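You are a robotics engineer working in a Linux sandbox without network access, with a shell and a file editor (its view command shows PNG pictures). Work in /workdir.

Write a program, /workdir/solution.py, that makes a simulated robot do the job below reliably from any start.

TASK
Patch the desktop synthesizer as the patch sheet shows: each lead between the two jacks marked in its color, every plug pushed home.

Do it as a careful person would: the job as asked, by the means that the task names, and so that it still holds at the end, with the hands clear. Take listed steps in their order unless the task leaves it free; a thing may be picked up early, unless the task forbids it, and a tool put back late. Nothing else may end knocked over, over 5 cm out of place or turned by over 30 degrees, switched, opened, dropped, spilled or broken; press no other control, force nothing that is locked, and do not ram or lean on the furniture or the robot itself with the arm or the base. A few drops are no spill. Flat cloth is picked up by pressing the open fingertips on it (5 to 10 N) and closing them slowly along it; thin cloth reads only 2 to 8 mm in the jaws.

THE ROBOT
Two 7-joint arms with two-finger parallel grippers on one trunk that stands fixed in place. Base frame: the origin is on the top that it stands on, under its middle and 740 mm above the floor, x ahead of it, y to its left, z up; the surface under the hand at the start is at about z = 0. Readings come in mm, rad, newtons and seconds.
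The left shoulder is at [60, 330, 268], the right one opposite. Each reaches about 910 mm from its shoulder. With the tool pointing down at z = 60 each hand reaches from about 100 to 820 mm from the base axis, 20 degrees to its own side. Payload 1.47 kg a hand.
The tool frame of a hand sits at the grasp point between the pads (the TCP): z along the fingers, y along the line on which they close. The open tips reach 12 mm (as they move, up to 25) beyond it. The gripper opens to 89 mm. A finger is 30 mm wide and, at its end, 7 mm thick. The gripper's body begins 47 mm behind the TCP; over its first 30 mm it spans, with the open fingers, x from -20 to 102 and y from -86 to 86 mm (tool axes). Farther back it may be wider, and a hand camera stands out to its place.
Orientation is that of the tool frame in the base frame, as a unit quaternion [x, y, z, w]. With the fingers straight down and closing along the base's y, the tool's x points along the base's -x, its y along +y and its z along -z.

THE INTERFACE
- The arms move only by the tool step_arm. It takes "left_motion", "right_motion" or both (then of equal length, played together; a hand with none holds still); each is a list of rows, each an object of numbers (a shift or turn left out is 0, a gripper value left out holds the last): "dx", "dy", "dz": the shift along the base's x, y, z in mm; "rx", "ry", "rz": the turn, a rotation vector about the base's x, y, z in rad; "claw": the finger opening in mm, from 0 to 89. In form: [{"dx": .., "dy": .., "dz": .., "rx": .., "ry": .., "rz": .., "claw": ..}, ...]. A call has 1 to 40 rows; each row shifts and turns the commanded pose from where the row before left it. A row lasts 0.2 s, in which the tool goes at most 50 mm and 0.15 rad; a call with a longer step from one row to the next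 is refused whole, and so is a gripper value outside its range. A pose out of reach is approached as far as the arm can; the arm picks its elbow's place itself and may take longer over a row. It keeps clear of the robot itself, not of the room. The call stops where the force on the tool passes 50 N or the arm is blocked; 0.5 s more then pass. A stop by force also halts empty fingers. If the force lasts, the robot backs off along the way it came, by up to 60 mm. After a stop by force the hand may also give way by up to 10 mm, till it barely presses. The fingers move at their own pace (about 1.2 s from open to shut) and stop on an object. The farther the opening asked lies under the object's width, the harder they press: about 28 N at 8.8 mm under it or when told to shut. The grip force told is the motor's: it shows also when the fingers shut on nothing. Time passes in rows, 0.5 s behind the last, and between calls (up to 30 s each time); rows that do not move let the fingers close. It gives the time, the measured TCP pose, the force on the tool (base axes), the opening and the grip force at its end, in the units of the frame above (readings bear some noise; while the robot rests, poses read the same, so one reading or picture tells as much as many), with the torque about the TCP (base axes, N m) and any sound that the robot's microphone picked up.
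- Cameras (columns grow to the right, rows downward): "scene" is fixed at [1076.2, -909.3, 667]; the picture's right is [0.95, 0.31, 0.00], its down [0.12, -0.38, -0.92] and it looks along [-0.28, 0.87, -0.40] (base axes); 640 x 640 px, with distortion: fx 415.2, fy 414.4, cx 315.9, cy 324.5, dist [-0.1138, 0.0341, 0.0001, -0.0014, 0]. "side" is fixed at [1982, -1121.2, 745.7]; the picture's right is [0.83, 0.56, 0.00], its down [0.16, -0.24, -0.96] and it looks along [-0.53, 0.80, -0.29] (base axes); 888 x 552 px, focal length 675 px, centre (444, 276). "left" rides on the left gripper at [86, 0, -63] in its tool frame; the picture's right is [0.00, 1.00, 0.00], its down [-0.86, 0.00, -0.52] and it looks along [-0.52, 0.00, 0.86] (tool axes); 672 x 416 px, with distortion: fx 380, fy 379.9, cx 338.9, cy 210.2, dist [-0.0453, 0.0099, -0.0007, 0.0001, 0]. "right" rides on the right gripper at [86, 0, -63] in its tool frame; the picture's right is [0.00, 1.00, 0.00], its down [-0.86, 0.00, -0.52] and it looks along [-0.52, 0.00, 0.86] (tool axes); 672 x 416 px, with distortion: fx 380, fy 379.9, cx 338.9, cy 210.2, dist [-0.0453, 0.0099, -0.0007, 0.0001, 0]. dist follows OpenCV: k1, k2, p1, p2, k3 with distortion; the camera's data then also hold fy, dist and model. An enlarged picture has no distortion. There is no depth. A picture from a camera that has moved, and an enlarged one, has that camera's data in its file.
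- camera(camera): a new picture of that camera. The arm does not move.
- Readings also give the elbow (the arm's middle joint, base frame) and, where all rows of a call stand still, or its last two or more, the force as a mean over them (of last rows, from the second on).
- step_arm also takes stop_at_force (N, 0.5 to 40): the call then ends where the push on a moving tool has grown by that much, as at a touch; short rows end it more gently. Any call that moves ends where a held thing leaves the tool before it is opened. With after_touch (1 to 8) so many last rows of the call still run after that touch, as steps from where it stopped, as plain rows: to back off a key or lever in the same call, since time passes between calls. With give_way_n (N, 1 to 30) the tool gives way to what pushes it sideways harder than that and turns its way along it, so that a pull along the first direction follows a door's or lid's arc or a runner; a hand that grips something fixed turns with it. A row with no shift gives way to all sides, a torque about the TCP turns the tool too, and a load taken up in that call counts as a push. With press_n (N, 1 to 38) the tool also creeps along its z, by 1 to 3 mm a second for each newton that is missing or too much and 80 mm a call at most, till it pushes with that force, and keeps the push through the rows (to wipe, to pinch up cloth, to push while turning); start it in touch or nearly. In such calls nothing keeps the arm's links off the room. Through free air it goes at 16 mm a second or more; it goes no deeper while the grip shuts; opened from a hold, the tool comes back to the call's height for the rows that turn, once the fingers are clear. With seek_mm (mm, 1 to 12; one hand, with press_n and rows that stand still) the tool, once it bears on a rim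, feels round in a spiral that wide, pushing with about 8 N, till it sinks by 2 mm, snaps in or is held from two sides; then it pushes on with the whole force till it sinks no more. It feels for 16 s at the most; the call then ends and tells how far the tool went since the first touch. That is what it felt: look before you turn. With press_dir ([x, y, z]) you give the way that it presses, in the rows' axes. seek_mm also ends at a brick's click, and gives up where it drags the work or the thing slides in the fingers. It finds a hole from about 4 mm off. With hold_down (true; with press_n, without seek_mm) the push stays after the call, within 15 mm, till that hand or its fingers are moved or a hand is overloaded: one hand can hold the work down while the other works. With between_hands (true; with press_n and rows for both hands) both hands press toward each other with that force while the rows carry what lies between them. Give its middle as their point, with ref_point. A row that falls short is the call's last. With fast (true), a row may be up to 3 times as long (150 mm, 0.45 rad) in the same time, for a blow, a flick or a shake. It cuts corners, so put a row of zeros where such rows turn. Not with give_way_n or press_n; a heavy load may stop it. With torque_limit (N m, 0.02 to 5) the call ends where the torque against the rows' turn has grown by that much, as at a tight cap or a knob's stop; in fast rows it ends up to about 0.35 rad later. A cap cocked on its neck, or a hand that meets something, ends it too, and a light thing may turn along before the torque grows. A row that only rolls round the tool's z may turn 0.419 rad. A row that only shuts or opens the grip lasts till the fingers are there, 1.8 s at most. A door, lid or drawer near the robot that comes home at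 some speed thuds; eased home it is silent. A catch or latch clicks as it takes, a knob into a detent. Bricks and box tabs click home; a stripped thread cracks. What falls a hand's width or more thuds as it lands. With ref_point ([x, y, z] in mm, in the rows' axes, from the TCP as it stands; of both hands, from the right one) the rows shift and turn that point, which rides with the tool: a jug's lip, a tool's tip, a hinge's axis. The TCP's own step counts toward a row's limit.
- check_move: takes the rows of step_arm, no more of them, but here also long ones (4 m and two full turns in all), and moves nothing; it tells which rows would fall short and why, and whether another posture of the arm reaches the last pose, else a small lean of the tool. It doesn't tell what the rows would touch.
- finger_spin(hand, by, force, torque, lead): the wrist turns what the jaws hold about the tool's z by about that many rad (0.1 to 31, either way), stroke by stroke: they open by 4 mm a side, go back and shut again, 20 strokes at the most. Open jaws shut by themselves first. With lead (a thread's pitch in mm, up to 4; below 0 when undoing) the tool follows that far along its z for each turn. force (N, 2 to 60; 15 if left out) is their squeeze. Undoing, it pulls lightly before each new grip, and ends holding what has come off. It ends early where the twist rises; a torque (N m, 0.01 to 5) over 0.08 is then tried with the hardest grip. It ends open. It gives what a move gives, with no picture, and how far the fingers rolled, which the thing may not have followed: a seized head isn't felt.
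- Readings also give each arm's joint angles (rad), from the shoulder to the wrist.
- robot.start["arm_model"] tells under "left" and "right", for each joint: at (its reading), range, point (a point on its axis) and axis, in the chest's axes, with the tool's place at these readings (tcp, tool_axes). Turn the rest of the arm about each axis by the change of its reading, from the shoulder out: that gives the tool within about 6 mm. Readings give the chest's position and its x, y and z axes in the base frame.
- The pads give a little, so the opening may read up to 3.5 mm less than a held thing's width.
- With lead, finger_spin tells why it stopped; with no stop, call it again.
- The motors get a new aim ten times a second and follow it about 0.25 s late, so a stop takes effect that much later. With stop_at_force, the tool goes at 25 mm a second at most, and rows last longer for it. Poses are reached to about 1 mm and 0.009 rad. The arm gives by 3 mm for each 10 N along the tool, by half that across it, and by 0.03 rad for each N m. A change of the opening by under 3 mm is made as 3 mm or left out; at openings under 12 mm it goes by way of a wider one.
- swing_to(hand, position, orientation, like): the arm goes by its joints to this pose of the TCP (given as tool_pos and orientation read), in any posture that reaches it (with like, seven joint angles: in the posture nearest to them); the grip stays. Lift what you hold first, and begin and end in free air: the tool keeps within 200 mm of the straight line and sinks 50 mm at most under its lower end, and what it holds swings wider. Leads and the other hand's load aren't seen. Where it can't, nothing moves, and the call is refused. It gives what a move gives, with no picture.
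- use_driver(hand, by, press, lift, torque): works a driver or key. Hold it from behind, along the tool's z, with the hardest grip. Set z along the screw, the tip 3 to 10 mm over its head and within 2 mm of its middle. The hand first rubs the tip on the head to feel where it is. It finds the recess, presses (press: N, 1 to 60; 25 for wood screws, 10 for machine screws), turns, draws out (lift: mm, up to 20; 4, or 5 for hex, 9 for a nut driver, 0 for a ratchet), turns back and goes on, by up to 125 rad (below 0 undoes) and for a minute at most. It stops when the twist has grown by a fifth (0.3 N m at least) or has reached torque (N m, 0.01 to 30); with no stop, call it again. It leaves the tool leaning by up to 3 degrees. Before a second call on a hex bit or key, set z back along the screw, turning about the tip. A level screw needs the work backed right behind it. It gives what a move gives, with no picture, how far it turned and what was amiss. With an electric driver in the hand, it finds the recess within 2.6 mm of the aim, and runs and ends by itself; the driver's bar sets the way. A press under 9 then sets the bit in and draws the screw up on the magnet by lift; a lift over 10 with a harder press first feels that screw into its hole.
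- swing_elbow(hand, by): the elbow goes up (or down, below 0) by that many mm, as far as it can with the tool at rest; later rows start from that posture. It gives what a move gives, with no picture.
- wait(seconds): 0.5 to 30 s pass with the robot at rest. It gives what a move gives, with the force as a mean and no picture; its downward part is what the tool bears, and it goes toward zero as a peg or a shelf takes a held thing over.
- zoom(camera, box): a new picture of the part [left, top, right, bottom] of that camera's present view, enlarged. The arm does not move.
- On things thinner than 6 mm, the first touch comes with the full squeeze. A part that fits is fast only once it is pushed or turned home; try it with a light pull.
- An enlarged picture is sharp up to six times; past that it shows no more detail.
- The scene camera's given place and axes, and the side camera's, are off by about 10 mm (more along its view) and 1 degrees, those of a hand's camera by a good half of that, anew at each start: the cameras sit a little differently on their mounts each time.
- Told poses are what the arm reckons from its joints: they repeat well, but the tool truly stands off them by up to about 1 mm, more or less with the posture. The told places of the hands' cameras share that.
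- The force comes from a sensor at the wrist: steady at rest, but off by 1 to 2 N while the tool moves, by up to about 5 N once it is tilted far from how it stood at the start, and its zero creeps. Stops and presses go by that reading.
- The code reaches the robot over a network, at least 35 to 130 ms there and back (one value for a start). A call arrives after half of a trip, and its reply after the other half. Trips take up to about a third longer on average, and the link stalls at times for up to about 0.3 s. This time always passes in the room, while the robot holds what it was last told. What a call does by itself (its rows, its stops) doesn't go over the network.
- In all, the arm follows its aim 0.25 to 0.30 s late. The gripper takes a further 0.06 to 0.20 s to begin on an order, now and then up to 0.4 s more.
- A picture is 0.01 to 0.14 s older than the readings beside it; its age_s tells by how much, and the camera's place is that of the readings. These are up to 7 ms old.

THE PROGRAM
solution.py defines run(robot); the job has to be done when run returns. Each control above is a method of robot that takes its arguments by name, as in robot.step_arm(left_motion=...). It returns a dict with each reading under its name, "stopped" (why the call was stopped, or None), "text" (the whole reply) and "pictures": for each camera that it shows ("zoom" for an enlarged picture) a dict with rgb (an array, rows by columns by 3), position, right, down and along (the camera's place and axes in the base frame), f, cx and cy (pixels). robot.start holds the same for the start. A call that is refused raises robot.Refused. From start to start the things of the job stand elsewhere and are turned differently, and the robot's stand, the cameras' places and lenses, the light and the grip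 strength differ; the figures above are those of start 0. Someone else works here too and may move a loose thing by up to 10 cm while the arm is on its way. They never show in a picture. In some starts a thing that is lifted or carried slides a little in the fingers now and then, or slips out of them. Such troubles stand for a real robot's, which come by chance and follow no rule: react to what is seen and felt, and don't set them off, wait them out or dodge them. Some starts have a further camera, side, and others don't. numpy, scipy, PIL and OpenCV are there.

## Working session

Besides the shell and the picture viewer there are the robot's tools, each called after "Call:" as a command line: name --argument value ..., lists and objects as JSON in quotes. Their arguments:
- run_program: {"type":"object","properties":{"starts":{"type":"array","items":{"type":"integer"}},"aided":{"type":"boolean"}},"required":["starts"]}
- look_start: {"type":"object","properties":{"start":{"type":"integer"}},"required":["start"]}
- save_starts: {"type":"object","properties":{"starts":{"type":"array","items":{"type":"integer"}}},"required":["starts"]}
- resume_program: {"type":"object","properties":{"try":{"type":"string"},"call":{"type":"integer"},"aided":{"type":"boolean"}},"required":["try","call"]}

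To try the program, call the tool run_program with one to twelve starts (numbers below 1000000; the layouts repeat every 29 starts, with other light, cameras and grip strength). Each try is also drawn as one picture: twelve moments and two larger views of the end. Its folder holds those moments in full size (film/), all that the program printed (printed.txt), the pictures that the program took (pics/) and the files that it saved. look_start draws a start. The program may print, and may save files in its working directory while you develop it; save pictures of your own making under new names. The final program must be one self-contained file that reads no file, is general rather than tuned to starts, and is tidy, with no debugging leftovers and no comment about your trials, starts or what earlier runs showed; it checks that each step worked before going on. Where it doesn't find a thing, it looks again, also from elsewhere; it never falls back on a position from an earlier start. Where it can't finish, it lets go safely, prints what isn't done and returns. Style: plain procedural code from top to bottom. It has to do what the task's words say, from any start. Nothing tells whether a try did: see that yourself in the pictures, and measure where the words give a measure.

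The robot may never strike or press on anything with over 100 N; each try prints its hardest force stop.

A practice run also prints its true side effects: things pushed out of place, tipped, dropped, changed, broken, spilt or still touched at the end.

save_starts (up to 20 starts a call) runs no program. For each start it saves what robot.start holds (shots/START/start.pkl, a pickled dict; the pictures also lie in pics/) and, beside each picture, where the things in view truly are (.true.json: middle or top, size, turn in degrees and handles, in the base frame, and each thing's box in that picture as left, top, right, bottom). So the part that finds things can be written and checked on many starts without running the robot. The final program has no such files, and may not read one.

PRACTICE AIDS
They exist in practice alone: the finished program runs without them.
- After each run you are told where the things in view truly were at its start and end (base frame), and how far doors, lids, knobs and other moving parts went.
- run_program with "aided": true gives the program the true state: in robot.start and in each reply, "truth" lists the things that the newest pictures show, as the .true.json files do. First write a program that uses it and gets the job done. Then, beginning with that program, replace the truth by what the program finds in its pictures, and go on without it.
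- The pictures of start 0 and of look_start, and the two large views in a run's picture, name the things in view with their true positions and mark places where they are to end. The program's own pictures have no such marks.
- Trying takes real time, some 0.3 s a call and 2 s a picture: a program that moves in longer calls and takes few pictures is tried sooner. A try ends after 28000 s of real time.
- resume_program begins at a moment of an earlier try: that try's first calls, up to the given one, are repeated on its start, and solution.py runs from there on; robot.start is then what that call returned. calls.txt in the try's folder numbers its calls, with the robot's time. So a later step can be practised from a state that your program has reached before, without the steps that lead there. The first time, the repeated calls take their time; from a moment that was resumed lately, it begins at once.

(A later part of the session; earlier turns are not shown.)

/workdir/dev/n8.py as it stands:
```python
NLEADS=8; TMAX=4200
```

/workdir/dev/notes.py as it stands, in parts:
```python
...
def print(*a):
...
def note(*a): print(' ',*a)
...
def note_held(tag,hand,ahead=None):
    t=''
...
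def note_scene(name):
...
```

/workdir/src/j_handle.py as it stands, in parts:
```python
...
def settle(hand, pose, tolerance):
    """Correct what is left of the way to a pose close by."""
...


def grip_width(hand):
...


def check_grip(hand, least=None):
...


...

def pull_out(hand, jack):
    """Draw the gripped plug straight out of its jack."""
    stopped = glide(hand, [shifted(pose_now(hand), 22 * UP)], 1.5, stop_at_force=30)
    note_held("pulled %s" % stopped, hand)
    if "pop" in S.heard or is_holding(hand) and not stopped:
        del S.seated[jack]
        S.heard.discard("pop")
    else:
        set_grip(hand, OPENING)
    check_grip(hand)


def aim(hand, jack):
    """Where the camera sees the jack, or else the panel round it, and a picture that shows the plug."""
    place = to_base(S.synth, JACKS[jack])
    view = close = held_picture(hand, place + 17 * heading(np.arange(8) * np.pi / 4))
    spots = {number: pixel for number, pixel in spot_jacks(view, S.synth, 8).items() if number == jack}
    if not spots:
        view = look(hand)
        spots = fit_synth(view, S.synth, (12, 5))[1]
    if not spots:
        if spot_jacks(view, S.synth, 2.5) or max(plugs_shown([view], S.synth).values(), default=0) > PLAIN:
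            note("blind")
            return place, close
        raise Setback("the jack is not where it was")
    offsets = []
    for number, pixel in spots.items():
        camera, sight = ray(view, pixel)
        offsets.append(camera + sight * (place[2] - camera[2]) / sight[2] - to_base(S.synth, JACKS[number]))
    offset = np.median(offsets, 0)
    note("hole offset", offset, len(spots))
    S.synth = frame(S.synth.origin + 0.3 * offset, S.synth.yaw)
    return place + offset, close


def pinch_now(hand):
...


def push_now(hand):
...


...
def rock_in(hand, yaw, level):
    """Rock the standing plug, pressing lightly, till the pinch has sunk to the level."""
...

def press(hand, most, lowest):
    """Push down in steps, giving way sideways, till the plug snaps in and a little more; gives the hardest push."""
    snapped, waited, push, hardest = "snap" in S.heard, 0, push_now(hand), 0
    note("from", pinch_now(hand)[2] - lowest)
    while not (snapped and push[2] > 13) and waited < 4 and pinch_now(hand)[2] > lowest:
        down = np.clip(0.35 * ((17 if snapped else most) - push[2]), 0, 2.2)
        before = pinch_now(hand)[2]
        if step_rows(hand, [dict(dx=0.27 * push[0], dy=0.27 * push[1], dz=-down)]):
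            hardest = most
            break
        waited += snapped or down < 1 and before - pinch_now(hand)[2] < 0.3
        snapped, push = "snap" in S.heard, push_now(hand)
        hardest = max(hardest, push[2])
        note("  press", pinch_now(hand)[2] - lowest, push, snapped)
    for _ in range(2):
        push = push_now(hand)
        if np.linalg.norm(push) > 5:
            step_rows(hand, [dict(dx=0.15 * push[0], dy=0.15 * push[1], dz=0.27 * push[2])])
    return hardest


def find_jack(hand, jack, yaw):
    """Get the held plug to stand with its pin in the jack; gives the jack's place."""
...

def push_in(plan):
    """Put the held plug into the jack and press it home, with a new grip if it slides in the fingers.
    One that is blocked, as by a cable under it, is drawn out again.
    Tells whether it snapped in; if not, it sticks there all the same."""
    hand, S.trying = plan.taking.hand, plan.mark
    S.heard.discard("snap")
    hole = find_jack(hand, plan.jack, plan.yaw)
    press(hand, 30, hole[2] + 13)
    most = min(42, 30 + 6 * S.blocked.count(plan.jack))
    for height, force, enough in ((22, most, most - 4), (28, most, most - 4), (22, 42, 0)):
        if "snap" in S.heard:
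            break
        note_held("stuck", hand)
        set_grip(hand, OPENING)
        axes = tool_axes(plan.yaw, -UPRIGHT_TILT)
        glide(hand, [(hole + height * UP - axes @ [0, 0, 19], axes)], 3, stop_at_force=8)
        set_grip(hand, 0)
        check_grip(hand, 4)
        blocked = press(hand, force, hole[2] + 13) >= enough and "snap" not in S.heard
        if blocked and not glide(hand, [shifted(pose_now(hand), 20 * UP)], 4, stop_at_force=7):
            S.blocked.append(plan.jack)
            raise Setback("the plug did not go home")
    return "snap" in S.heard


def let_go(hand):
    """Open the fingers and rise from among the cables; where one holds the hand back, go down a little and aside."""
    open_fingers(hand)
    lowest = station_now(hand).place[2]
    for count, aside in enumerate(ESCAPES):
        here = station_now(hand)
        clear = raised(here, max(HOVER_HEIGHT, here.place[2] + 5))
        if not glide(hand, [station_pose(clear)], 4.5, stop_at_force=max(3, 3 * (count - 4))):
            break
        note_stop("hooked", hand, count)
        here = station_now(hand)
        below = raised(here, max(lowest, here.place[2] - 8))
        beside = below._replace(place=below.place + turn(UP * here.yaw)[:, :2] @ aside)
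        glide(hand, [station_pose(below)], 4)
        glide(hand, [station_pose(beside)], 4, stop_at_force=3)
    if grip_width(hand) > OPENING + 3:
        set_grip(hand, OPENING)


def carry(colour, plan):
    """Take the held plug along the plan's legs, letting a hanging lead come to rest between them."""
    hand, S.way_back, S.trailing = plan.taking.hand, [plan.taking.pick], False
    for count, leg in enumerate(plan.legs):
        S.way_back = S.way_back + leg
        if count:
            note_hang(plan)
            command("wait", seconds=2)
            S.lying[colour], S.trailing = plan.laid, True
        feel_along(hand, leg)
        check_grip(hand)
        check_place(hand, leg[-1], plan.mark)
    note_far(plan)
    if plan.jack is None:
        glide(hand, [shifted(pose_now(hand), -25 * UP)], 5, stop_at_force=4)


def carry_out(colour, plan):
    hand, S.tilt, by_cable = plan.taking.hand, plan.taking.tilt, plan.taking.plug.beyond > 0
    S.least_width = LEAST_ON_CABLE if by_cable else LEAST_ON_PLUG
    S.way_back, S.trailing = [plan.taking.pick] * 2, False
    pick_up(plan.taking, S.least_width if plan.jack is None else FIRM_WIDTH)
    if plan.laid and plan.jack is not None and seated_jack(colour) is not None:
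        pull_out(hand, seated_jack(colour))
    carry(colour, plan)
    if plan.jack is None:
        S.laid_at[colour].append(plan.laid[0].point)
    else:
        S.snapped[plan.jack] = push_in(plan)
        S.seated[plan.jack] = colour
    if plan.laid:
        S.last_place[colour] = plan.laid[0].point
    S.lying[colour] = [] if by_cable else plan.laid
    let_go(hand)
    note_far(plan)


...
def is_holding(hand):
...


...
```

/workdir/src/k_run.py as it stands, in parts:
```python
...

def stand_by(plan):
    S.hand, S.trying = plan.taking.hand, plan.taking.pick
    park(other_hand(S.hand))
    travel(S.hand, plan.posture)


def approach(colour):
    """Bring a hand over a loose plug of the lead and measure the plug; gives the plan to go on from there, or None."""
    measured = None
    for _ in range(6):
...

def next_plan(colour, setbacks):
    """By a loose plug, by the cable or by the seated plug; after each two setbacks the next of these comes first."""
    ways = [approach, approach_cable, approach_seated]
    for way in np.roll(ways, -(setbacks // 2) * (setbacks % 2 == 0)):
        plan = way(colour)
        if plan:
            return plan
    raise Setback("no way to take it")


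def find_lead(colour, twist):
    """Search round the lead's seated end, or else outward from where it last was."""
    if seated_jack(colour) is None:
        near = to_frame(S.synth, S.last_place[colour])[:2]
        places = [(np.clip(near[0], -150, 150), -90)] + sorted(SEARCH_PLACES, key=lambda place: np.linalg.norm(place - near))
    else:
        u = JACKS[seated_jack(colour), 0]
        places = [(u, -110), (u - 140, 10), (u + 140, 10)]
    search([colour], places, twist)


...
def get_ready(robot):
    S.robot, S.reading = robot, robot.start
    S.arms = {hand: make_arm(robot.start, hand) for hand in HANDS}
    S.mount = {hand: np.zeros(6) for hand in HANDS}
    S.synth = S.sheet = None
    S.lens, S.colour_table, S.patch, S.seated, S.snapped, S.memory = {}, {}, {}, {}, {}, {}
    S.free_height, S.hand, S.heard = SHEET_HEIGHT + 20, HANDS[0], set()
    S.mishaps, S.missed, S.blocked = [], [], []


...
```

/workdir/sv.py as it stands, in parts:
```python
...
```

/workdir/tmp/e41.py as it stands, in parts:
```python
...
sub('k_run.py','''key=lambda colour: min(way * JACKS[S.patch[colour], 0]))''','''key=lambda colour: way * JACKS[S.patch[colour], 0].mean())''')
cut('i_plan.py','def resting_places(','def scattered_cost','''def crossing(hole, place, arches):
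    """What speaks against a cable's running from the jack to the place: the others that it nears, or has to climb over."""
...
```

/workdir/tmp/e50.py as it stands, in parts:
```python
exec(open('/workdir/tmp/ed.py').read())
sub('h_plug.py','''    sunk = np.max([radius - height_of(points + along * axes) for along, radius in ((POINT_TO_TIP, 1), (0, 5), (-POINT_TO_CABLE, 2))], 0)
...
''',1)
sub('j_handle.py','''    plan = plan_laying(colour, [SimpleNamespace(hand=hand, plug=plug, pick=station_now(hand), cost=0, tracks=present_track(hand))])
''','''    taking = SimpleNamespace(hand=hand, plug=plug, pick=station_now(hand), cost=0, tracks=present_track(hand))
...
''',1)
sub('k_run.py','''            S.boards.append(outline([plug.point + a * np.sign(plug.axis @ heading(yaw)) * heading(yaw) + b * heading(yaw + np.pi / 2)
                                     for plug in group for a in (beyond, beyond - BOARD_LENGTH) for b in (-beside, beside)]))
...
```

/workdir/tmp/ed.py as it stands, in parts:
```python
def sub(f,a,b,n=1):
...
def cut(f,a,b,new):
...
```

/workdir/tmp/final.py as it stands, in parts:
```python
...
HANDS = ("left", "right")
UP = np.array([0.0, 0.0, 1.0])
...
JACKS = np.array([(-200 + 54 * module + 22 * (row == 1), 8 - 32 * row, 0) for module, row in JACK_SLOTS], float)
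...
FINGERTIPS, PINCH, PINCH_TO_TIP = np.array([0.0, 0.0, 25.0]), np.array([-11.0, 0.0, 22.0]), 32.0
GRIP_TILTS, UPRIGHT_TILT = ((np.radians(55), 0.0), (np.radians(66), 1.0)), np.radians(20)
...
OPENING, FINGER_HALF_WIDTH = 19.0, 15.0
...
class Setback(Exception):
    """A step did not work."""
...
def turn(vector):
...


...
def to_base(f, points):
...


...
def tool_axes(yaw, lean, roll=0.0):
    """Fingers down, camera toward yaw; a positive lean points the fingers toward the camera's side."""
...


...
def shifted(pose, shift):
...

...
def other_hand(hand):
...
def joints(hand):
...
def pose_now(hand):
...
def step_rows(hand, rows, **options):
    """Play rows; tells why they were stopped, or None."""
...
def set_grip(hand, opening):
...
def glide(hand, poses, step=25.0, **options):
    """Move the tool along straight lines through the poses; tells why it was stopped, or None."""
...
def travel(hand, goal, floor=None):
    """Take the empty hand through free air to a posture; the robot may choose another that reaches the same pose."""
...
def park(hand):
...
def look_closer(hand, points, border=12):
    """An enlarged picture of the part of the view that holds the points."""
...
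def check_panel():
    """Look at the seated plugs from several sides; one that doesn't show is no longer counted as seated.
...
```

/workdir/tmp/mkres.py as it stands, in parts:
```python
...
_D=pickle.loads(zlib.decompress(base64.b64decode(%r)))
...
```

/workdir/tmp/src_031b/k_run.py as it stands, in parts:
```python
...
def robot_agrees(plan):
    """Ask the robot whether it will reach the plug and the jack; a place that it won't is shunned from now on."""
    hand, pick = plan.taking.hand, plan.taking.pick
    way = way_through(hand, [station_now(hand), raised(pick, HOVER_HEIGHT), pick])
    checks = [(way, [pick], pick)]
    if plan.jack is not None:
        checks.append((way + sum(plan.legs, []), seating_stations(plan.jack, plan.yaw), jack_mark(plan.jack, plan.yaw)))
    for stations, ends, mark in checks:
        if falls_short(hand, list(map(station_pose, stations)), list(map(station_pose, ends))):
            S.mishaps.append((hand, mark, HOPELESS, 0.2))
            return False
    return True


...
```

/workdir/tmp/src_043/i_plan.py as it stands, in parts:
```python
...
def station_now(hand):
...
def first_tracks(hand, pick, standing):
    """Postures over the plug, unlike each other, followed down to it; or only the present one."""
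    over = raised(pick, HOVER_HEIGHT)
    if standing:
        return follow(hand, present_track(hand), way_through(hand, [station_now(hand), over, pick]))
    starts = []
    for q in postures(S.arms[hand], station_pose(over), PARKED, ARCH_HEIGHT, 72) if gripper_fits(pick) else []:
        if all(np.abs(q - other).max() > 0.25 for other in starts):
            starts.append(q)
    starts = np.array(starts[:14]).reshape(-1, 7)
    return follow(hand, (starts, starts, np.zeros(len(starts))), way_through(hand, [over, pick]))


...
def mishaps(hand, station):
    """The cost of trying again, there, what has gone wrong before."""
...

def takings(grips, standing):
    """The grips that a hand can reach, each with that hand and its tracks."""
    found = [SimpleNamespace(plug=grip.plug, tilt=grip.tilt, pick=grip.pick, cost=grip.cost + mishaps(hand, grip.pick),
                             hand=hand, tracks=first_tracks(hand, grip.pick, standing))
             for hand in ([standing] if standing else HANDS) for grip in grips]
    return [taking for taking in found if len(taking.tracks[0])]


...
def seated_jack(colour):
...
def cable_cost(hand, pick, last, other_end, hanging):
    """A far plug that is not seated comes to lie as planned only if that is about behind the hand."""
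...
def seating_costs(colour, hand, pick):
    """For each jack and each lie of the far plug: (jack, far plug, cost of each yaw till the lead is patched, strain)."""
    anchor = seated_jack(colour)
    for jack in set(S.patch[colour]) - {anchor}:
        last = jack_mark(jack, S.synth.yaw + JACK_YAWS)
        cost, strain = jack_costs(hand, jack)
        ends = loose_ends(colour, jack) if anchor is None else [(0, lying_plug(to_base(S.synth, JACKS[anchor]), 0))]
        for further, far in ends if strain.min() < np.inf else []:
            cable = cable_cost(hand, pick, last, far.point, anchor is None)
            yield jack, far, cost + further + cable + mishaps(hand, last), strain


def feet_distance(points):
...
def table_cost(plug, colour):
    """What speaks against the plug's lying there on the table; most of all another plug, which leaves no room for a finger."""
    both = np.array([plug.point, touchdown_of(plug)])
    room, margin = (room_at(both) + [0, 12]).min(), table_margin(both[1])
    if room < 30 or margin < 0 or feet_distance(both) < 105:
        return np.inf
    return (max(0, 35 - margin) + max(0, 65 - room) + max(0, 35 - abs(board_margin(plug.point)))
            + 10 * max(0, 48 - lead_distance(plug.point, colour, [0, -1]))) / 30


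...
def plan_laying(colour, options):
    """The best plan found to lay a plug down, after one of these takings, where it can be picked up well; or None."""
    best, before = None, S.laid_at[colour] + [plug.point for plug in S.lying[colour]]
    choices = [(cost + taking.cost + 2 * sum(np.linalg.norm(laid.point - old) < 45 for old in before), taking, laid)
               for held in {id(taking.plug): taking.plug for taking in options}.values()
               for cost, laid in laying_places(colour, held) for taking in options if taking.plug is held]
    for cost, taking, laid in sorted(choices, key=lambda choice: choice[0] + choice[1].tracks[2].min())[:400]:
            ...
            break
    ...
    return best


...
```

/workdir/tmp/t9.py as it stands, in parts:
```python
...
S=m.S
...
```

```bash
cd /workdir && cat > tmp/e51.py <<'EOF'
exec(open('/workdir/tmp/ed.py').read())
cut('j_handle.py','def pull_out(hand, jack):','def aim(hand, jack):','''def draw_out(hand, most):
    """Draw the gripped plug straight out of its jack, with that force at most; tells whether it came."""
    heard, S.heard = S.heard, set()
    stopped = glide(hand, [shifted(pose_now(hand), 22 * UP)], 1.5, stop_at_force=most)
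    note_held("pulled %s" % stopped, hand)
    came, S.heard = "pop" in S.heard or is_holding(hand) and not stopped, heard
    return came


def unseat(hand, jack):
    if draw_out(hand, 30):
        del S.seated[jack]
    else:
        set_grip(hand, OPENING)
    check_grip(hand)


''')
sub('j_handle.py','        pull_out(hand, seated_jack(colour))','        unseat(hand, seated_jack(colour))',1)
cut('j_handle.py','def push_in(plan):','def let_go(hand):','''def set_in_again(hand, yaw, blocked):
    """Lift the drawn plug, so that a cable slips off its pin, and let it down to near the pose in which it was blocked.
    Tells whether its pin is in the jack again."""
    level = (blocked[0] + blocked[1] @ PINCH)[2] + 7
    glide(hand, [shifted(blocked, 60 * UP)], 5, stop_at_force=5)
    glide(hand, [shifted(blocked, 20 * UP)], 5, stop_at_force=5)
    glide(hand, [shifted(blocked, 5 * UP)], 1.5, stop_at_force=4)
    note_held("again %.1f" % (pinch_now(hand)[2] - level), hand)
    rock_in(hand, yaw, level)
    return is_holding(hand) and pinch_now(hand)[2] < level + 1


def press_anew(hand, jack, yaw, hole):
    """Press a plug that has not snapped in with new grips, as it may have slid in the fingers.
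    One that is blocked, as by a cable under it, is drawn out and set in once more; if that is no help, it is taken away."""
    def is_blocked(force, enough):
        return press(hand, force, hole[2] + 9) >= enough and "snap" not in S.heard

    most, pull = [(30, 30), (36, 30), (42, 7)][min(S.blocked.count(jack), 2)]
    for height, force, enough in ((22, most, most - 4), (28, most, most - 4), (22, 42, 0)):
        if "snap" in S.heard:
            return
        note_held("stuck", hand)
        set_grip(hand, OPENING)
        axes = tool_axes(yaw, -UPRIGHT_TILT)
        glide(hand, [(hole + height * UP - axes @ [0, 0, 19], axes)], 3, stop_at_force=8)
        set_grip(hand, 0)
        check_grip(hand, 4)
        if is_blocked(force, enough):
            pose = pose_now(hand)
            if draw_out(hand, pull) and (not set_in_again(hand, yaw, pose) or is_blocked(force, enough) and draw_out(hand, pull)):
                S.blocked.append(jack)
                raise Setback("the plug did not go home")


def push_in(plan):
    """Put the held plug into the jack and press it home.  Tells whether it snapped in; if not, it sticks there all the same."""
    hand, S.trying = plan.taking.hand, plan.mark
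    S.heard.discard("snap")
    hole = find_jack(hand, plan.jack, plan.yaw)
    press(hand, 30, hole[2] + 13)
    press_anew(hand, plan.jack, plan.yaw, hole)
    return "snap" in S.heard


''')
sub('j_handle.py','''    if plan.jack is None:
        S.laid_at[colour].append(plan.laid[0].point)
    else:
        S.snapped[plan.jack] = push_in(plan)
        S.seated[plan.jack] = colour
    if plan.laid:
        S.last_place[colour] = plan.laid[0].point
''','''    if plan.jack is not None:
        S.snapped[plan.jack] = push_in(plan)
        S.seated[plan.jack] = colour
    if plan.laid:
        S.last_place[colour] = plan.laid[0].point
        S.laid_at[colour].append(plan.laid[0].point)
''',1)
sub('i_plan.py','''            cable = cable_cost(hand, pick, last, far.point, anchor is None)
            yield jack, far, cost + further + cable + mishaps(hand, last), strain
''','''            cable = cable_cost(hand, pick, last, far.point, anchor is None)
            repeated = repeat_cost(far.point, S.laid_at[colour]) * (anchor is None)
            yield jack, far, cost + further + cable + repeated + mishaps(hand, last), strain
''',1)
sub('i_plan.py','''def takings(grips, standing):''','''def repeat_cost(place, before):
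    """The cost of laying a plug where it has lain before, to no avail."""
    return 2 * sum(np.linalg.norm(place - old) < 45 for old in before)


def takings(grips, standing):''',1)
sub('i_plan.py','2 * sum(np.linalg.norm(laid.point - old) < 45 for old in before), taking, laid)','repeat_cost(laid.point, before), taking, laid)',1)
sub('i_plan.py','''        if all(np.abs(q - other).max() > 0.25 for other in starts):
''','''        if all(np.abs(q - other).max() > gap for others, gap in ((starts, 0.25), (S.declined[hand], 0.6)) for other in others):
''',1)
sub('i_plan.py','max(0, 35 - margin) + max(0, 65 - room) +','max(0, 35 - margin) + 1.5 * max(0, 70 - room) +',1)
sub('k_run.py','''def stand_by(plan):
    S.hand, S.trying = plan.taking.hand, plan.taking.pick
    park(other_hand(S.hand))
    travel(S.hand, plan.posture)
''','''def stand_by(plan):
    """Bring the hand over the plan's pick; a posture that the robot does not take is not planned with again."""
    S.hand, S.trying = plan.taking.hand, plan.taking.pick
    park(other_hand(S.hand))
    travel(S.hand, plan.posture)
    if np.abs(joints(S.hand) - plan.posture).max() > 0.35:
        note("declined", plan.posture, joints(S.hand))
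        S.declined[S.hand].append(plan.posture)
''',1)
cut('k_run.py','def next_plan(colour, setbacks):','def find_lead(','''def next_plan(colour, setbacks):
    """By a loose plug; else, and first after each two setbacks, by the cable and by the seated plug in turn."""
    rescues = [approach_seated, approach_cable] if S.rescued.count(colour) % 2 else [approach_cable, approach_seated]
    for way in rescues + [approach] if setbacks in (2, 4) else [approach] + rescues:
        plan = way(colour)
        if plan:
            S.rescued += [colour] * (way in rescues)
            return plan
    raise Setback("no way to take it")


''')
sub('k_run.py','''    S.mishaps, S.missed, S.blocked = [], [], []
''','''    S.mishaps, S.missed, S.blocked, S.rescued, S.declined = [], [], [], [], {hand: [] for hand in HANDS}
''',1)
EOF
cat tmp/ed.py; python3 tmp/e51.py && ./b.sh dev/truth.py && cd tmp && sed -n 18,40p t9.py && (python3 t9.py 11 12 & python3 q3.py 13 1; wait) 2>&1 | cut -c1-150; awk '$2>930 && $2<937' ../runs/043_start395/calls.txt | tr '\n' ';'
```

```text
def sub(f,a,b,n=1):
    s=open('/workdir/src/'+f).read(); assert a in s,(f,a); open('/workdir/src/'+f,'w').write(s.replace(a,b,n))
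def cut(f,a,b,new):
    s=open('/workdir/src/'+f).read(); i=s.index(a); j=s.index(b,i) if b else len(s); open('/workdir/src/'+f,'w').write(s[:i]+new+s[j:])
        A,B=S.lying[a],S.lying[b]
        S.lying[c]=[NS(point=p.point+w*(min(B,key=lambda o:np.linalg.norm(o.point-p.point)).point-p.point),axis=p.axis) for p in A]
    if s not in RL: lane('pink','yellow','blue',.5); lane('white','yellow','blue',-.5); lane('purple','red','green',-1)
    for P in S.lying.values():
        for p in P: p.beyond=0
    m.map_table()
    S.laid_at={c:[] for c in S.patch}
    S.reading=dict(S.reading)
    for h in m.HANDS: S.reading[h+'_joint angles']=m.PARKED
def play(N=8):
    for c in m.lead_order()[:N]:
        for k in range(4):
            if not m.loose_count(c): break
            t=time.time(); p=m.choose_plan(c,S.lying[c])
            print(c[:3] if k==0 else '|',p and m.describe(p).replace('array','').replace('  ',' '),'%.0fs'%(time.time()-t),end='\n' if p is None or k==3 or p.jack is not None and m.loose_count(c)==1 else ' ')
            if p is None: break
            S.reading[p.taking.hand+'_joint angles']=p.posture; S.reading[m.other_hand(p.taking.hand)+'_joint angles']=m.PARKED
            if p.jack is None: S.lying[c]=p.laid; S.laid_at[c].append(p.laid[0].point); continue
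            S.seated[p.jack]=c
            S.lying[c]=p.laid
        for j in S.patch[c]: S.seated[j]=c
        S.lying[c]=[]
if __name__=='__main__':
start 11 feet [ 337.  341. -320.  400.]
red r j1 1.5 t55 r0 yaw 140 H 345 rest [ -14 -164 -41] -30 4s | r j2 0.6 t55 r0 yaw 20 H 135  0s
ora r j4 2.7 t55 r-17 yaw -140 H 365 rest [ 69 -30  9] 7 7s | r j5 0.3 t55 r0 yaw 20 H 135  0s
yel l j8 2.8 t55 r0 yaw 160 H 345 rest [ 100 -157 -41] -50 6s | l j3 1.0 t55 r0 yaw -40 H 225  0s
gre r j10 3.0 t55 r0 yaw 20 H 345 rest [-122 -157 -41] -130 6s | r j7 0.5 t55 r0 yaw -100 H 221  0s
pin l j14 2.6 t55 r0 yaw 40 H 345 rest [ -73 -162 -41] -140 6s | l j9 0.8 t55 r0 yaw -100 H 217  0s
pur r j12 4.1 t55 r0 yaw 0 H 345 rest [-170 -163 -41] -150 7s | r j13 0.8 t55 r0 yaw 20 H 215  0s
blu l j17 3.8 t54 r0 yaw 20 H 345 rest [ -62 -164 -41] -150 5s | l j11 1.9 t55 r0 yaw -80 H 225  0s
whi l j18 1.9 t55 r0 yaw 160 H 345 rest [ 316 -157 -32] -50 6s | l j15 0.9 t55 r0 yaw -100 H 224  0s
start 12 feet [-204. -196.  454. -147.]
red move left 6.17 roll 0.0 [([-345., 106.])] 9s | l j1 3.2 t55 r0 yaw 120 H 345 rest [ -14 -164 -41] -30 0s | r j2 0.9 t55 r0 yaw -40 H 135  0s
ora l j5 5.1 t55 r0 yaw 160 H 540 rest [ 16 -178 -41] -60 8s | r j4 0.9 t55 r0 yaw -40 H 225  0s
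yel l j8 4.4 t55 r0 yaw 160 H 345 rest [ 127 -130 -41] -40 5s | r j3 1.8 t55 r0 yaw -60 H 225  0s
gre move left 6.05 roll 0.0 [([-382., 164.])] 8s | l j10 4.4 t55 r0 yaw 160 H 540 rest [ 181 -130 -41] -40 0s | r j7 1.4 t55 r0 yaw -80 H 225  0s
pin l j14 3.3 t54 r0 yaw 40 H 345 rest [ -46 -189 -41] -130 5s | l j9 2.6 t55 r0 yaw -60 H 217  0s
pur l j13 7.2 t66 r-17 yaw 160 H 540 rest [ 208 -157 -41] -50 10s | l j12 1.1 t55 r0 yaw -40 H 215  0s
blu l j17 4.8 t66 r0 yaw -100 H 345 rest [326 18 -32] 20 6s | l j11 2.1 t55 r0 yaw 80 H 225  0s
whi l j18 3.7 t55 r0 yaw 160 H 345 rest [ 316 -157 -32] -50 6s | r j15 2.3 t55 r16 yaw -100 H 224  1s
start 13 shift 17
whi move right 6.42 roll 0.0 [([287., 153.])] 10s | r j15 5.3 t55 r0 yaw 60 H 345 rest [ -95 -194 -41] -140 1s | l j18 2.0 t55 r0 yaw -120 H 150  0s
blu r j17 5.0 t55 r0 yaw 80 H 540 rest [ -62 -164 -41] -150 5s | l j11 0.9 t55 r0 yaw -140 H 135  0s
pur r j13 4.2 t54 r0 yaw 20 H 365 rest [-145 -30  9] -170 5s | r j12 1.3 t55 r0 yaw 160 H 135  0s
pin r j9 6.0 t55 r0 yaw 60 H 470 rest [-240 -130 -41] -160 10s | r j14 2.3 t55 r0 yaw 60 H 225  0s
gre r j7 4.2 t54 r0 yaw 60 H 345 rest [-278 -164 -41] -150 6s | l j10 1.9 t55 r0 yaw 20 H 175  0s
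yel r j3 5.7 t55 r-17 yaw 60 H 540 rest [-289 -162 -41] -140 6s | l j8 1.8 t55 r0 yaw 20 H 217  0s
ora r j4 5.9 t66 r0 yaw -80 H 345 rest [-348  18 -32] 160 7s | r j5 1.4 t55 r0 yaw 160 H 224  0s
red r j2 3.0 t65 r0 yaw 20 H 345 rest [-348 -66 -32] -160 8s | r j1 0.5 t55 r0 yaw -140 H 135  0s
start 1 shift 22
whi r j15 6.5 t66 r0 yaw 60 H 345 rest [ -95 -194 -41] -140 9s | l j18 2.0 t55 r0 yaw 160 H 149  0s
blu r j17 4.6 t55 r0 yaw 80 H 470 rest [ -62 -164 -41] -150 5s | l j11 0.9 t55 r0 yaw -140 H 135  0s
pur r j13 4.2 t55 r0 yaw 20 H 364 rest [-145 -30  9] -170 5s | r j12 1.4 t55 r0 yaw 160 H 135  0s
pin r j9 5.7 t55 r0 yaw 60 H 470 rest [-240 -130 -41] -160 6s | r j14 2.3 t55 r0 yaw 60 H 225  0s
gre r j7 3.9 t55 r0 yaw 60 H 345 rest [-278 -164 -41] -150 6s | l j10 2.0 t55 r0 yaw 20 H 175  0s
yel r j3 6.2 t66 r0 yaw 60 H 540 rest [-289 -162 -41] -140 10s | l j8 1.8 t55 r0 yaw 20 H 217  0s
ora r j4 4.9 t55 r0 yaw -80 H 345 rest [-348  18 -32] 160 8s | r j5 1.4 t55 r0 yaw 160 H 224  0s
red r j2 2.0 t55 r0 yaw 20 H 345 rest [-348 -66 -32] -160 11s | r j1 0.5 t55 r0 yaw -140 H 135  0s
544 930.7 s step_arm;545 931.6 s step_arm;546 932.5 s step_arm;547 933.4 s step_arm;548 934.2 s step_arm;549 935.9 s step_arm;
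```

```bash
cd /workdir && python3 - <<'EOF'
exec(open('/workdir/tmp/ed.py').read())
sub('i_plan.py','max(0, 35 - margin) + 1.5 * max(0, 70 - room) +','max(0, 35 - margin) + max(0, 65 - room) +',1)
EOF
cat > dev/b395.py <<'EOF'
TMAX=9999
def body(robot):
    hand=S.hand='left'; S.colour='yellow'; S.least_width=9
    S.force_zero=np.array(_D['reading']['left_wrist_force'])-[0,0,1.7]
    yaw=station_now(hand).yaw; hole=to_base(S.synth,JACKS[3])+[-0.5,-0.5,0]
    note('pinch',pinch_now(hand)-hole,np.degrees(yaw-S.synth.yaw),S.force_zero)
    try:
        press_anew(hand,3,yaw,hole); note('snap','snap' in S.heard)
        S.seated[3]='yellow'; let_go(hand); note_scene('done')
    except Setback as e:
        print('!',e); note_scene('fail'); let_go(hand)
    S.lying['yellow']=[]
    check_panel()
EOF
python3 tmp/mkres.py runs/043_start395/views/0889_tip.pkl dev/b395.py && ./d.sh dev/n8.py dev/few.py dev/fast.py dev/res.py
```

```text
349844
```

Call:
resume_program --try "043_start395" --call 548 --aided true

```text
start 395: the program ran to its end; ended at 1002 s after 51 calls; force stops 0; side effects: none; picture: runs/044_start395/film.png
truly, at the start (base frame, mm): red mini lead middle [484.0, -297.0, 11.0]; red mini plug middle [638.0, -299.0, 14.0], turned -93.0 degrees; red mini plug middle [331.0, -295.0, 14.0], turned 87.0 degrees; orange mini lead middle [483.0, -361.0, 11.0]; orange mini plug middle [637.0, -363.0, 14.0], turned -93.0 degrees; orange mini plug middle [330.0, -359.0, 14.0], turned 87.0 degrees; yellow mini lead middle [482.0, 331.0, 11.0]; yellow mini plug middle [635.0, 323.0, 14.0], turned -96.0 degrees; green mini lead middle [484.0, -329.0, 11.0]; green mini plug middle [637.0, -331.0, 14.0], turned -93.0 degrees; green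 mini plug middle [330.0, -327.0, 14.0], turned 87.0 degrees; blue mini lead middle [485.0, 395.0, 11.0]; blue mini plug middle [638.0, 386.0, 14.0], turned -96.0 degrees; purple mini lead middle [485.0, -265.0, 11.0]; purple mini plug middle [638.0, -267.0, 14.0], turned -93.0 degrees; purple mini plug middle [331.0, -263.0, 14.0], turned 87.0 degrees
truly, at the end (base frame, mm): red mini lead middle [433.0, -127.0, 94.0]; red mini plug middle [396.0, -128.0, 57.0], turned -67.0 degrees; red mini plug middle [459.0, -182.0, 57.0], turned 71.0 degrees; orange mini lead middle [455.0, -69.0, 98.0]; orange mini plug middle [396.0, -74.0, 57.0], turned 66.0 degrees; orange mini plug middle [460.0, -129.0, 57.0], turned 168.0 degrees; yellow mini lead middle [418.0, -85.0, 123.0]; yellow mini plug middle [396.0, -20.0, 57.0], turned 69.0 degrees; yellow mini plug middle [447.0, -95.0, 67.0], turned -144.0 degrees; green mini lead middle [484.0, -329.0, 11.0]; green mini plug middle [637.0, -331.0, 14.0], turned -92.0 degrees; green mini plug middle [330.0, -327.0, 14.0], turned 88.0 degrees; blue mini lead middle [485.0, 395.0, 11.0]; blue mini plug middle [639.0, 386.0, 14.0], turned -95.0 degrees; blue mini plug middle [332.0, 404.0, 14.0], turned 85.0 degrees; purple mini lead middle [485.0, -265.0, 11.0]
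```

```bash
cd /workdir; cut -c1-170 runs/044_start395/log.txt; python3 sv.py 2 700 runs/044_start395/s*.jpg
```

```text
 934.2   pinch [ 0.4  1.4 17.5] -59.42 [0.2 0.8 0. ]
 934.2   stuck  F [0.4 8.3 9.8] w11.2
 938.6   from 4.22
 939.5     press 4.20 [-0.7 -2.1  4.5] False
 940.4     press 4.20 [-1.1 -0.6  7.9] False
 941.2     press 4.22 [-2.4  1.  11.5] False
 942.1     press 4.23 [-2.6  2.8 14.9] False
 943.0     press 4.14 [-2.7  2.5 17.7] False
 943.9     press 4.13 [-1.7  2.2 20.1] False
 944.7     press 3.87 [-2.4  2.5 23.7] False
 945.6     press 3.76 [-2.1  2.6 26.8] False
 946.5     press 3.66 [-2.3  2.6 27. ] False
 947.4     press 3.57 [-2.   1.6 27.7] False
 948.2     press 3.57 [-0.5  0.3 28.5] False
 949.1     press 3.53 [-0.1  0.5 28.6] False
 950.0     press 3.57 [-0.8  0.7 30.2] False
 950.9     press 3.47 [-0.8  0.9 30.2] False
 956.3   pulled None  F [-0.1  0.2  0.4] w11.2
 963.5   again 4.5  F [-0.4 -0.   1.1] w11.2
 965.0     rock -4.52 [-1.1  1.   6. ]
 966.5     rock -4.77 [0.7 0.5 4.9]
 968.0     rock -4.78 [-2.7  0.   5.3]
 969.4     rock -4.68 [-1.6 -2.3  4.8]
 970.9     rock -4.79 [ 1.1 -1.3  4.6]
 972.4     rock -4.71 [-1.2  1.5  6. ]
 972.4 ! the plug did not go home
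 972.4   == fail 5 real 1552 cpu 1
1002.3   synth 10 20 [-4.7  3.1  0. ] -1.24
```

```bash
cd /workdir && python3 - <<'EOF'
exec(open('/workdir/tmp/ed.py').read())
cut('j_handle.py','def set_in_again(','def press_anew(','''def set_in_again(hand, blocked):
    """Lift the drawn plug, so that a cable slips off its pin, and let it down to near the pose in which it was blocked.
    Tells whether its pin is in the jack again."""
    glide(hand, [shifted(blocked, 60 * UP)], 5, stop_at_force=5)
    glide(hand, [shifted(blocked, 17 * UP)], 5, stop_at_force=5)
    settle(hand, shifted(blocked, 17 * UP), 0.4)
    note_dbg("above %s" % (pose_now(hand)[0] - blocked[0]), hand)
    glide(hand, [shifted(blocked, 5 * UP)], 1.5, stop_at_force=4)
    note_dbg("again %s" % (pose_now(hand)[0] - blocked[0]), hand)
    if pose_now(hand)[0][2] > blocked[0][2] + 8:
        step_rows(hand, [{}] * 2, press_n=9, press_dir=[0, 0, -1], seek_mm=5)
        note(S.reading["text"][-400:])
    note_dbg("sought %s" % (pose_now(hand)[0] - blocked[0]), hand)
    return is_holding(hand) and pose_now(hand)[0][2] < blocked[0][2] + 8


''')
sub('j_handle.py','set_in_again(hand, yaw, pose)','set_in_again(hand, pose)')
sub('j_handle.py','''            pose = pose_now(hand)
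            if draw_out''','''            pose = pose_now(hand)
            note_dbg("blocked", hand)
            if draw_out''')
EOF
cat >> dev/b395.py <<'EOF'
def note_dbg(tag,hand):
    v=look_closer(hand,to_base(S.synth,JACKS[3]+[[a,b,c] for a in(-20,20) for b in(-20,20) for c in(0,35)]))
    cv2.imwrite('d%04d.jpg'%S.reading['time_s'],v.rgb[...,::-1])
    T=[(t['name'][:3],t['centre'],t.get('tilt')) for t in S.robot.truth or [] if t['name'].endswith('mini plug') and np.linalg.norm(t['centre']-pinch_now(hand))<60]
    note(tag,pinch_now(hand),push_now(hand),grip_width(hand),T)
EOF
python3 tmp/mkres.py runs/043_start395/views/0889_tip.pkl dev/b395.py && ./d.sh dev/n8.py dev/few.py dev/fast.py dev/res.py
```

```text
349844
```

Call:
resume_program --try "043_start395" --call 548 --aided true

```text
start 395: the program ran to its end; ended at 1019 s after 57 calls; force stops 0; side effects: none; picture: runs/045_start395/film.png
truly, at the start (base frame, mm): red mini lead middle [484.0, -297.0, 11.0]; red mini plug middle [638.0, -299.0, 14.0], turned -93.0 degrees; red mini plug middle [331.0, -295.0, 14.0], turned 87.0 degrees; orange mini lead middle [483.0, -361.0, 11.0]; orange mini plug middle [637.0, -363.0, 14.0], turned -93.0 degrees; orange mini plug middle [330.0, -359.0, 14.0], turned 87.0 degrees; yellow mini lead middle [482.0, 331.0, 11.0]; yellow mini plug middle [635.0, 323.0, 14.0], turned -96.0 degrees; green mini lead middle [484.0, -329.0, 11.0]; green mini plug middle [637.0, -331.0, 14.0], turned -93.0 degrees; green mini plug middle [330.0, -327.0, 14.0], turned 87.0 degrees; blue mini lead middle [485.0, 395.0, 11.0]; blue mini plug middle [638.0, 386.0, 14.0], turned -96.0 degrees; purple mini lead middle [485.0, -265.0, 11.0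]; purple mini plug middle [638.0, -267.0, 14.0], turned -93.0 degrees; purple mini plug middle [331.0, -263.0, 14.0], turned 87.0 degrees
truly, at the end (base frame, mm): red mini lead middle [433.0, -128.0, 93.0]; red mini plug middle [395.0, -128.0, 57.0], turned -67.0 degrees; red mini plug middle [459.0, -182.0, 57.0], turned 71.0 degrees; orange mini lead middle [454.0, -69.0, 98.0]; orange mini plug middle [396.0, -74.0, 57.0], turned 66.0 degrees; orange mini plug middle [459.0, -129.0, 57.0], turned 168.0 degrees; yellow mini lead middle [401.0, -85.0, 118.0]; yellow mini plug middle [396.0, -20.0, 57.0], turned 69.0 degrees; yellow mini plug middle [435.0, -93.0, 69.0], turned -136.0 degrees; green mini lead middle [484.0, -329.0, 11.0]; green mini plug middle [637.0, -331.0, 14.0], turned -92.0 degrees; green mini plug middle [330.0, -327.0, 14.0], turned 88.0 degrees; blue mini lead middle [485.0, 395.0, 11.0]; blue mini plug middle [639.0, 386.0, 14.0], turned -95.0 degrees; blue mini plug middle [332.0, 404.0, 14.0], turned 85.0 degrees; purple mini lead middle [485.0, -265.0, 11.0]
```

```bash
cd /workdir; grep -v "  press" runs/045_start395/log.txt | cut -c1-330; python3 sv.py 4 450 runs/045_start395/d*.jpg
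```

```text
 934.2   pinch [ 0.4  1.4 17.5] -59.42 [0.2 0.8 0. ]
 934.2   stuck  F [0.4 8.3 9.8] w11.2
 939.0   from 3.92
 953.3   blocked [ 433.8 -109.5   62.3] [ 5.2 -7.2  9. ] 11.20 [('red', [404.0, -131.0, 57.0], 2), ('ora', [403.0, -78.0, 57.0], 0), ('ora', [468.0, -131.0, 57.0], 0), ('yel', [435.0, -109.0, 59.0], 2)]
 957.1   pulled None  F [-1.1 -0.2  0.4] w11.2
 966.9   above [ 0.   0.  17.4] [ 433.5 -109.5   79.7] [-0.5 -1.   0.4] 11.20 [('red', [395.0, -128.0, 57.0], 0), ('ora', [396.0, -74.0, 57.0], 0), ('ora', [459.0, -128.0, 57.0], 0), ('yel', [435.0, -108.0, 76.0], 2)]
 970.2   again [-0.2  0.1 11.9] [ 433.6 -109.5   74.2] [-0.5 -0.8  0.8] 11.20 [('red', [395.0, -128.0, 57.0], 0), ('ora', [396.0, -74.0, 57.0], 0), ('ora', [459.0, -128.0, 57.0], 0), ('yel', [435.0, -109.0, 71.0], 3)]
 987.6   que: [0.14, 0.09, 0.04]
right_grip_width: 19.2
right_grip_force: 0.1
right_joint angles: [0.785, -0.115, -1.677, 1.7, 0.087, 1.438, 0.01]
right_elbow: [68.9, -394.9, 557.9]
left joints allow a turn about the tool's z of: [4.887, -2.094]
the left tool went since the first touch: [2.6, 5.6, -0.1]
chest position: [0.0, 0.0, 268.0]
chest axes: [[1.0, 0.0, 0.0001], [0.0, 1.0, 0.0], [-0.0001, 0.0, 1.0]]
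 988.7   sought [ 2.8  5.2 11.7] [ 436.6 -104.4   74.1] [-4.2  0.3  9.1] 11.20 [('red', [395.0, -128.0, 57.0], 0), ('ora', [396.0, -74.0, 57.0], 0), ('ora', [459.0, -129.0, 57.0], 1), ('yel', [438.0, -104.0, 71.0], 2)]
 988.7 ! the plug did not go home
 988.7   == fail 5 real 180 cpu 0
1018.6   synth 8 19 [-4.7  3.3  0. ] -1.28
```

```bash
cd /workdir && grep -A3 "pulled" runs/042_start388/log.txt runs/043_start390/log.txt | grep -E "pulled" | cut -c1-100; awk '/pulled/{p=1} p&&/hole offset/{print; p=0}' runs/042_start388/log.txt runs/043_start390/log.txt; python3 - <<'EOF'
exec(open('/workdir/tmp/ed.py').read())
sub('j_handle.py','''    for _ in range(2):
        push = push_now(hand)
        if np.linalg.norm(push) > 5:
            step_rows(hand, [dict(dx=0.15 * push[0], dy=0.15 * push[1], dz=0.27 * push[2])])
    return hardest
''','''    ease_off(hand)
    return hardest
''')
sub('j_handle.py','''def press(hand, most, lowest):''','''def ease_off(hand):
    """Give way to the push on the tool, step by step, so that the synthesizer is not dragged."""
    for _ in range(8):
        push = push_now(hand)
        note("  ease", push)
        if np.linalg.norm(push) < 4.5:
            return
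        step_rows(hand, [dict(dx=0.27 * push[0], dy=0.27 * push[1], dz=min(0.27 * push[2], 3))])


def press(hand, most, lowest):''')
EOF
./d.sh dev/n8.py dev/few.py dev/fast.py dev/res.py
```

```text
runs/042_start388/log.txt:1214.0   pulled None  F [-0.2 -0.5  0. ] w11.2
runs/042_start388/log.txt:1532.7   pulled None  F [ 1.3 -0.7  0.1] w11.2
runs/043_start390/log.txt:1775.3   pulled None  F [-0.  -0.1  0. ] w11.9
runs/043_start390/log.txt:3726.4   pulled None  F [ 0.8 -1.5  0.1] w11.6
runs/043_start390/log.txt:4000.7   pulled None  F [ 0.  -2.1  0.5] w11.6
1256.3   hole offset [-1.2 -0.7  0. ] 1
1572.6   hole offset [-0.9  0.2  0. ] 1
1814.0   hole offset [-0.3  0.4  0. ] 1
3765.7   hole offset [0.2 0.2 0. ] 3
4042.3   hole offset [0.  0.2 0. ] 3
```

Call:
resume_program --try "043_start395" --call 546 --aided true

```text
start 395: the program ran to its end; ended at 1027 s after 84 calls; force stops 0; side effects: none; picture: runs/046_start395/film.png
truly, at the start (base frame, mm): red mini lead middle [484.0, -297.0, 11.0]; red mini plug middle [638.0, -299.0, 14.0], turned -93.0 degrees; red mini plug middle [331.0, -295.0, 14.0], turned 87.0 degrees; orange mini lead middle [483.0, -361.0, 11.0]; orange mini plug middle [637.0, -363.0, 14.0], turned -93.0 degrees; orange mini plug middle [330.0, -359.0, 14.0], turned 87.0 degrees; yellow mini lead middle [482.0, 331.0, 11.0]; yellow mini plug middle [635.0, 323.0, 14.0], turned -96.0 degrees; green mini lead middle [484.0, -329.0, 11.0]; green mini plug middle [637.0, -331.0, 14.0], turned -93.0 degrees; green mini plug middle [330.0, -327.0, 14.0], turned 87.0 degrees; blue mini lead middle [485.0, 395.0, 11.0]; blue mini plug middle [638.0, 386.0, 14.0], turned -96.0 degrees; purple mini lead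 middle [485.0, -265.0, 11.0]; purple mini plug middle [638.0, -267.0, 14.0], turned -93.0 degrees; purple mini plug middle [331.0, -263.0, 14.0], turned 87.0 degrees
truly, at the end (base frame, mm): red mini lead middle [437.0, -129.0, 92.0]; red mini plug middle [400.0, -131.0, 57.0], turned -66.0 degrees; red mini plug middle [464.0, -184.0, 57.0], turned 72.0 degrees; orange mini lead middle [458.0, -71.0, 99.0]; orange mini plug middle [400.0, -77.0, 57.0], turned 66.0 degrees; orange mini plug middle [464.0, -131.0, 57.0], turned 169.0 degrees; yellow mini lead middle [413.0, -88.0, 123.0]; yellow mini plug middle [399.0, -23.0, 57.0], turned 70.0 degrees; yellow mini plug middle [435.0, -107.0, 68.0], turned -133.0 degrees; green mini lead middle [484.0, -329.0, 11.0]; green mini plug middle [637.0, -331.0, 14.0], turned -92.0 degrees; green mini plug middle [330.0, -327.0, 14.0], turned 88.0 degrees; blue mini lead middle [485.0, 395.0, 11.0]; blue mini plug middle [639.0, 386.0, 14.0], turned -95.0 degrees; blue mini plug middle [332.0, 404.0, 14.0], turned 85.0 degrees; purple mini lead middle [485.0, -265.0, 11.0]
```

```bash
cd /workdir; ls runs | tail -4; grep -v "  press" runs/046_start395/log.txt | grep -v -E "^(right|left j|chest)" | cut -c1-260; python3 sv.py 4 450 runs/046_start395/d*.jpg
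```

```text
043_start400
044_start395
045_start395
046_start395
 932.5   pinch [ 0.9  1.3 17.6] -59.72 [0.2 0.8 0. ]
 932.5   stuck  F [-0.3  0.1 30.4] w11.2
 936.6   from 3.42
 948.0     ease [ 0.2 -1.1 29. ]
 948.9     ease [ 1.1 -1.3 24.8]
 949.8     ease [ 3.3 -3.4 19.5]
 950.6     ease [ 3.4 -3.9 14.5]
 951.5     ease [ 3.1 -2.3 11.1]
 952.4     ease [ 3.6 -4.2  6.4]
 953.3     ease [ 1.6 -1.8  5. ]
 954.1     ease [ 2.1 -2.6  3.4]
 956.2   blocked [ 435.7 -108.6   62.3] [ 1.7 -1.7  2.4] 11.20 [('red', [404.0, -131.0, 57.0], 2), ('ora', [403.0, -78.0, 57.0], 0), ('ora', [468.0, -131.0, 57.0], 0), ('yel', [435.0, -109.0, 59.0], 1)]
 960.0   pulled None  F [-0.2 -0.1  0. ] w11.2
 966.9   above [ 0.2 -0.1 17.1] [ 435.9 -108.6   79.3] [-0.4 -0.6  0.3] 11.20 [('red', [402.0, -131.0, 57.0], 0), ('ora', [402.0, -77.0, 57.0], 0), ('ora', [466.0, -131.0, 57.0], 0), ('yel', [435.0, -109.0, 76.0], 2)]
 970.5   again [-0.7 -0.1 10.3] [ 434.9 -108.8   72.7] [-0.9 -0.8  0.6] 11.20 [('red', [402.0, -131.0, 57.0], 0), ('ora', [402.0, -77.0, 57.0], 0), ('ora', [466.0, -131.0, 57.0], 0), ('yel', [434.0, -109.0, 70.0], 2)]
 970.5   STOP stopped in row 2 (left hand): it sank and bears again, or is held from two sides; the commanded pose is now the measured one
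 973.6   0.087, 1.438, 0.01]
the left tool went since the first touch: [0.0, 1.1, -6.7]
stopped in row 2 (left hand): it sank and bears again, or is held from two sides; the commanded pose is now the measured one
 974.7   sought [-0.4  0.7  3.9] [ 434.8 -107.8   66.6] [-0.4 -0.7  0.8] 11.20 [('red', [403.0, -131.0, 57.0], 0), ('ora', [402.0, -77.0, 57.0], 0), ('ora', [466.0, -131.0, 57.0], 0), ('yel', [434.0, -108.0, 63.0], 2)]
 974.7   from 7.62
 988.0     ease [ 0.2 -0.2 29.6]
 988.8     ease [ 2.3 -2.3 24.3]
 989.7     ease [ 1.7 -2.7 19.8]
 990.6     ease [ 3.1 -2.9 15.3]
 991.5     ease [ 2.6 -3.  11.3]
 992.3     ease [ 3.4 -2.8  6.8]
 993.2     ease [ 2.4 -2.2  4.6]
 994.1     ease [ 2.9 -2.5  2.7]
 998.6   pulled None  F [ 0.  -0.4  0.4] w11.2
 998.6 ! the plug did not go home
 998.6   == fail 5 real 1534 cpu 1
```

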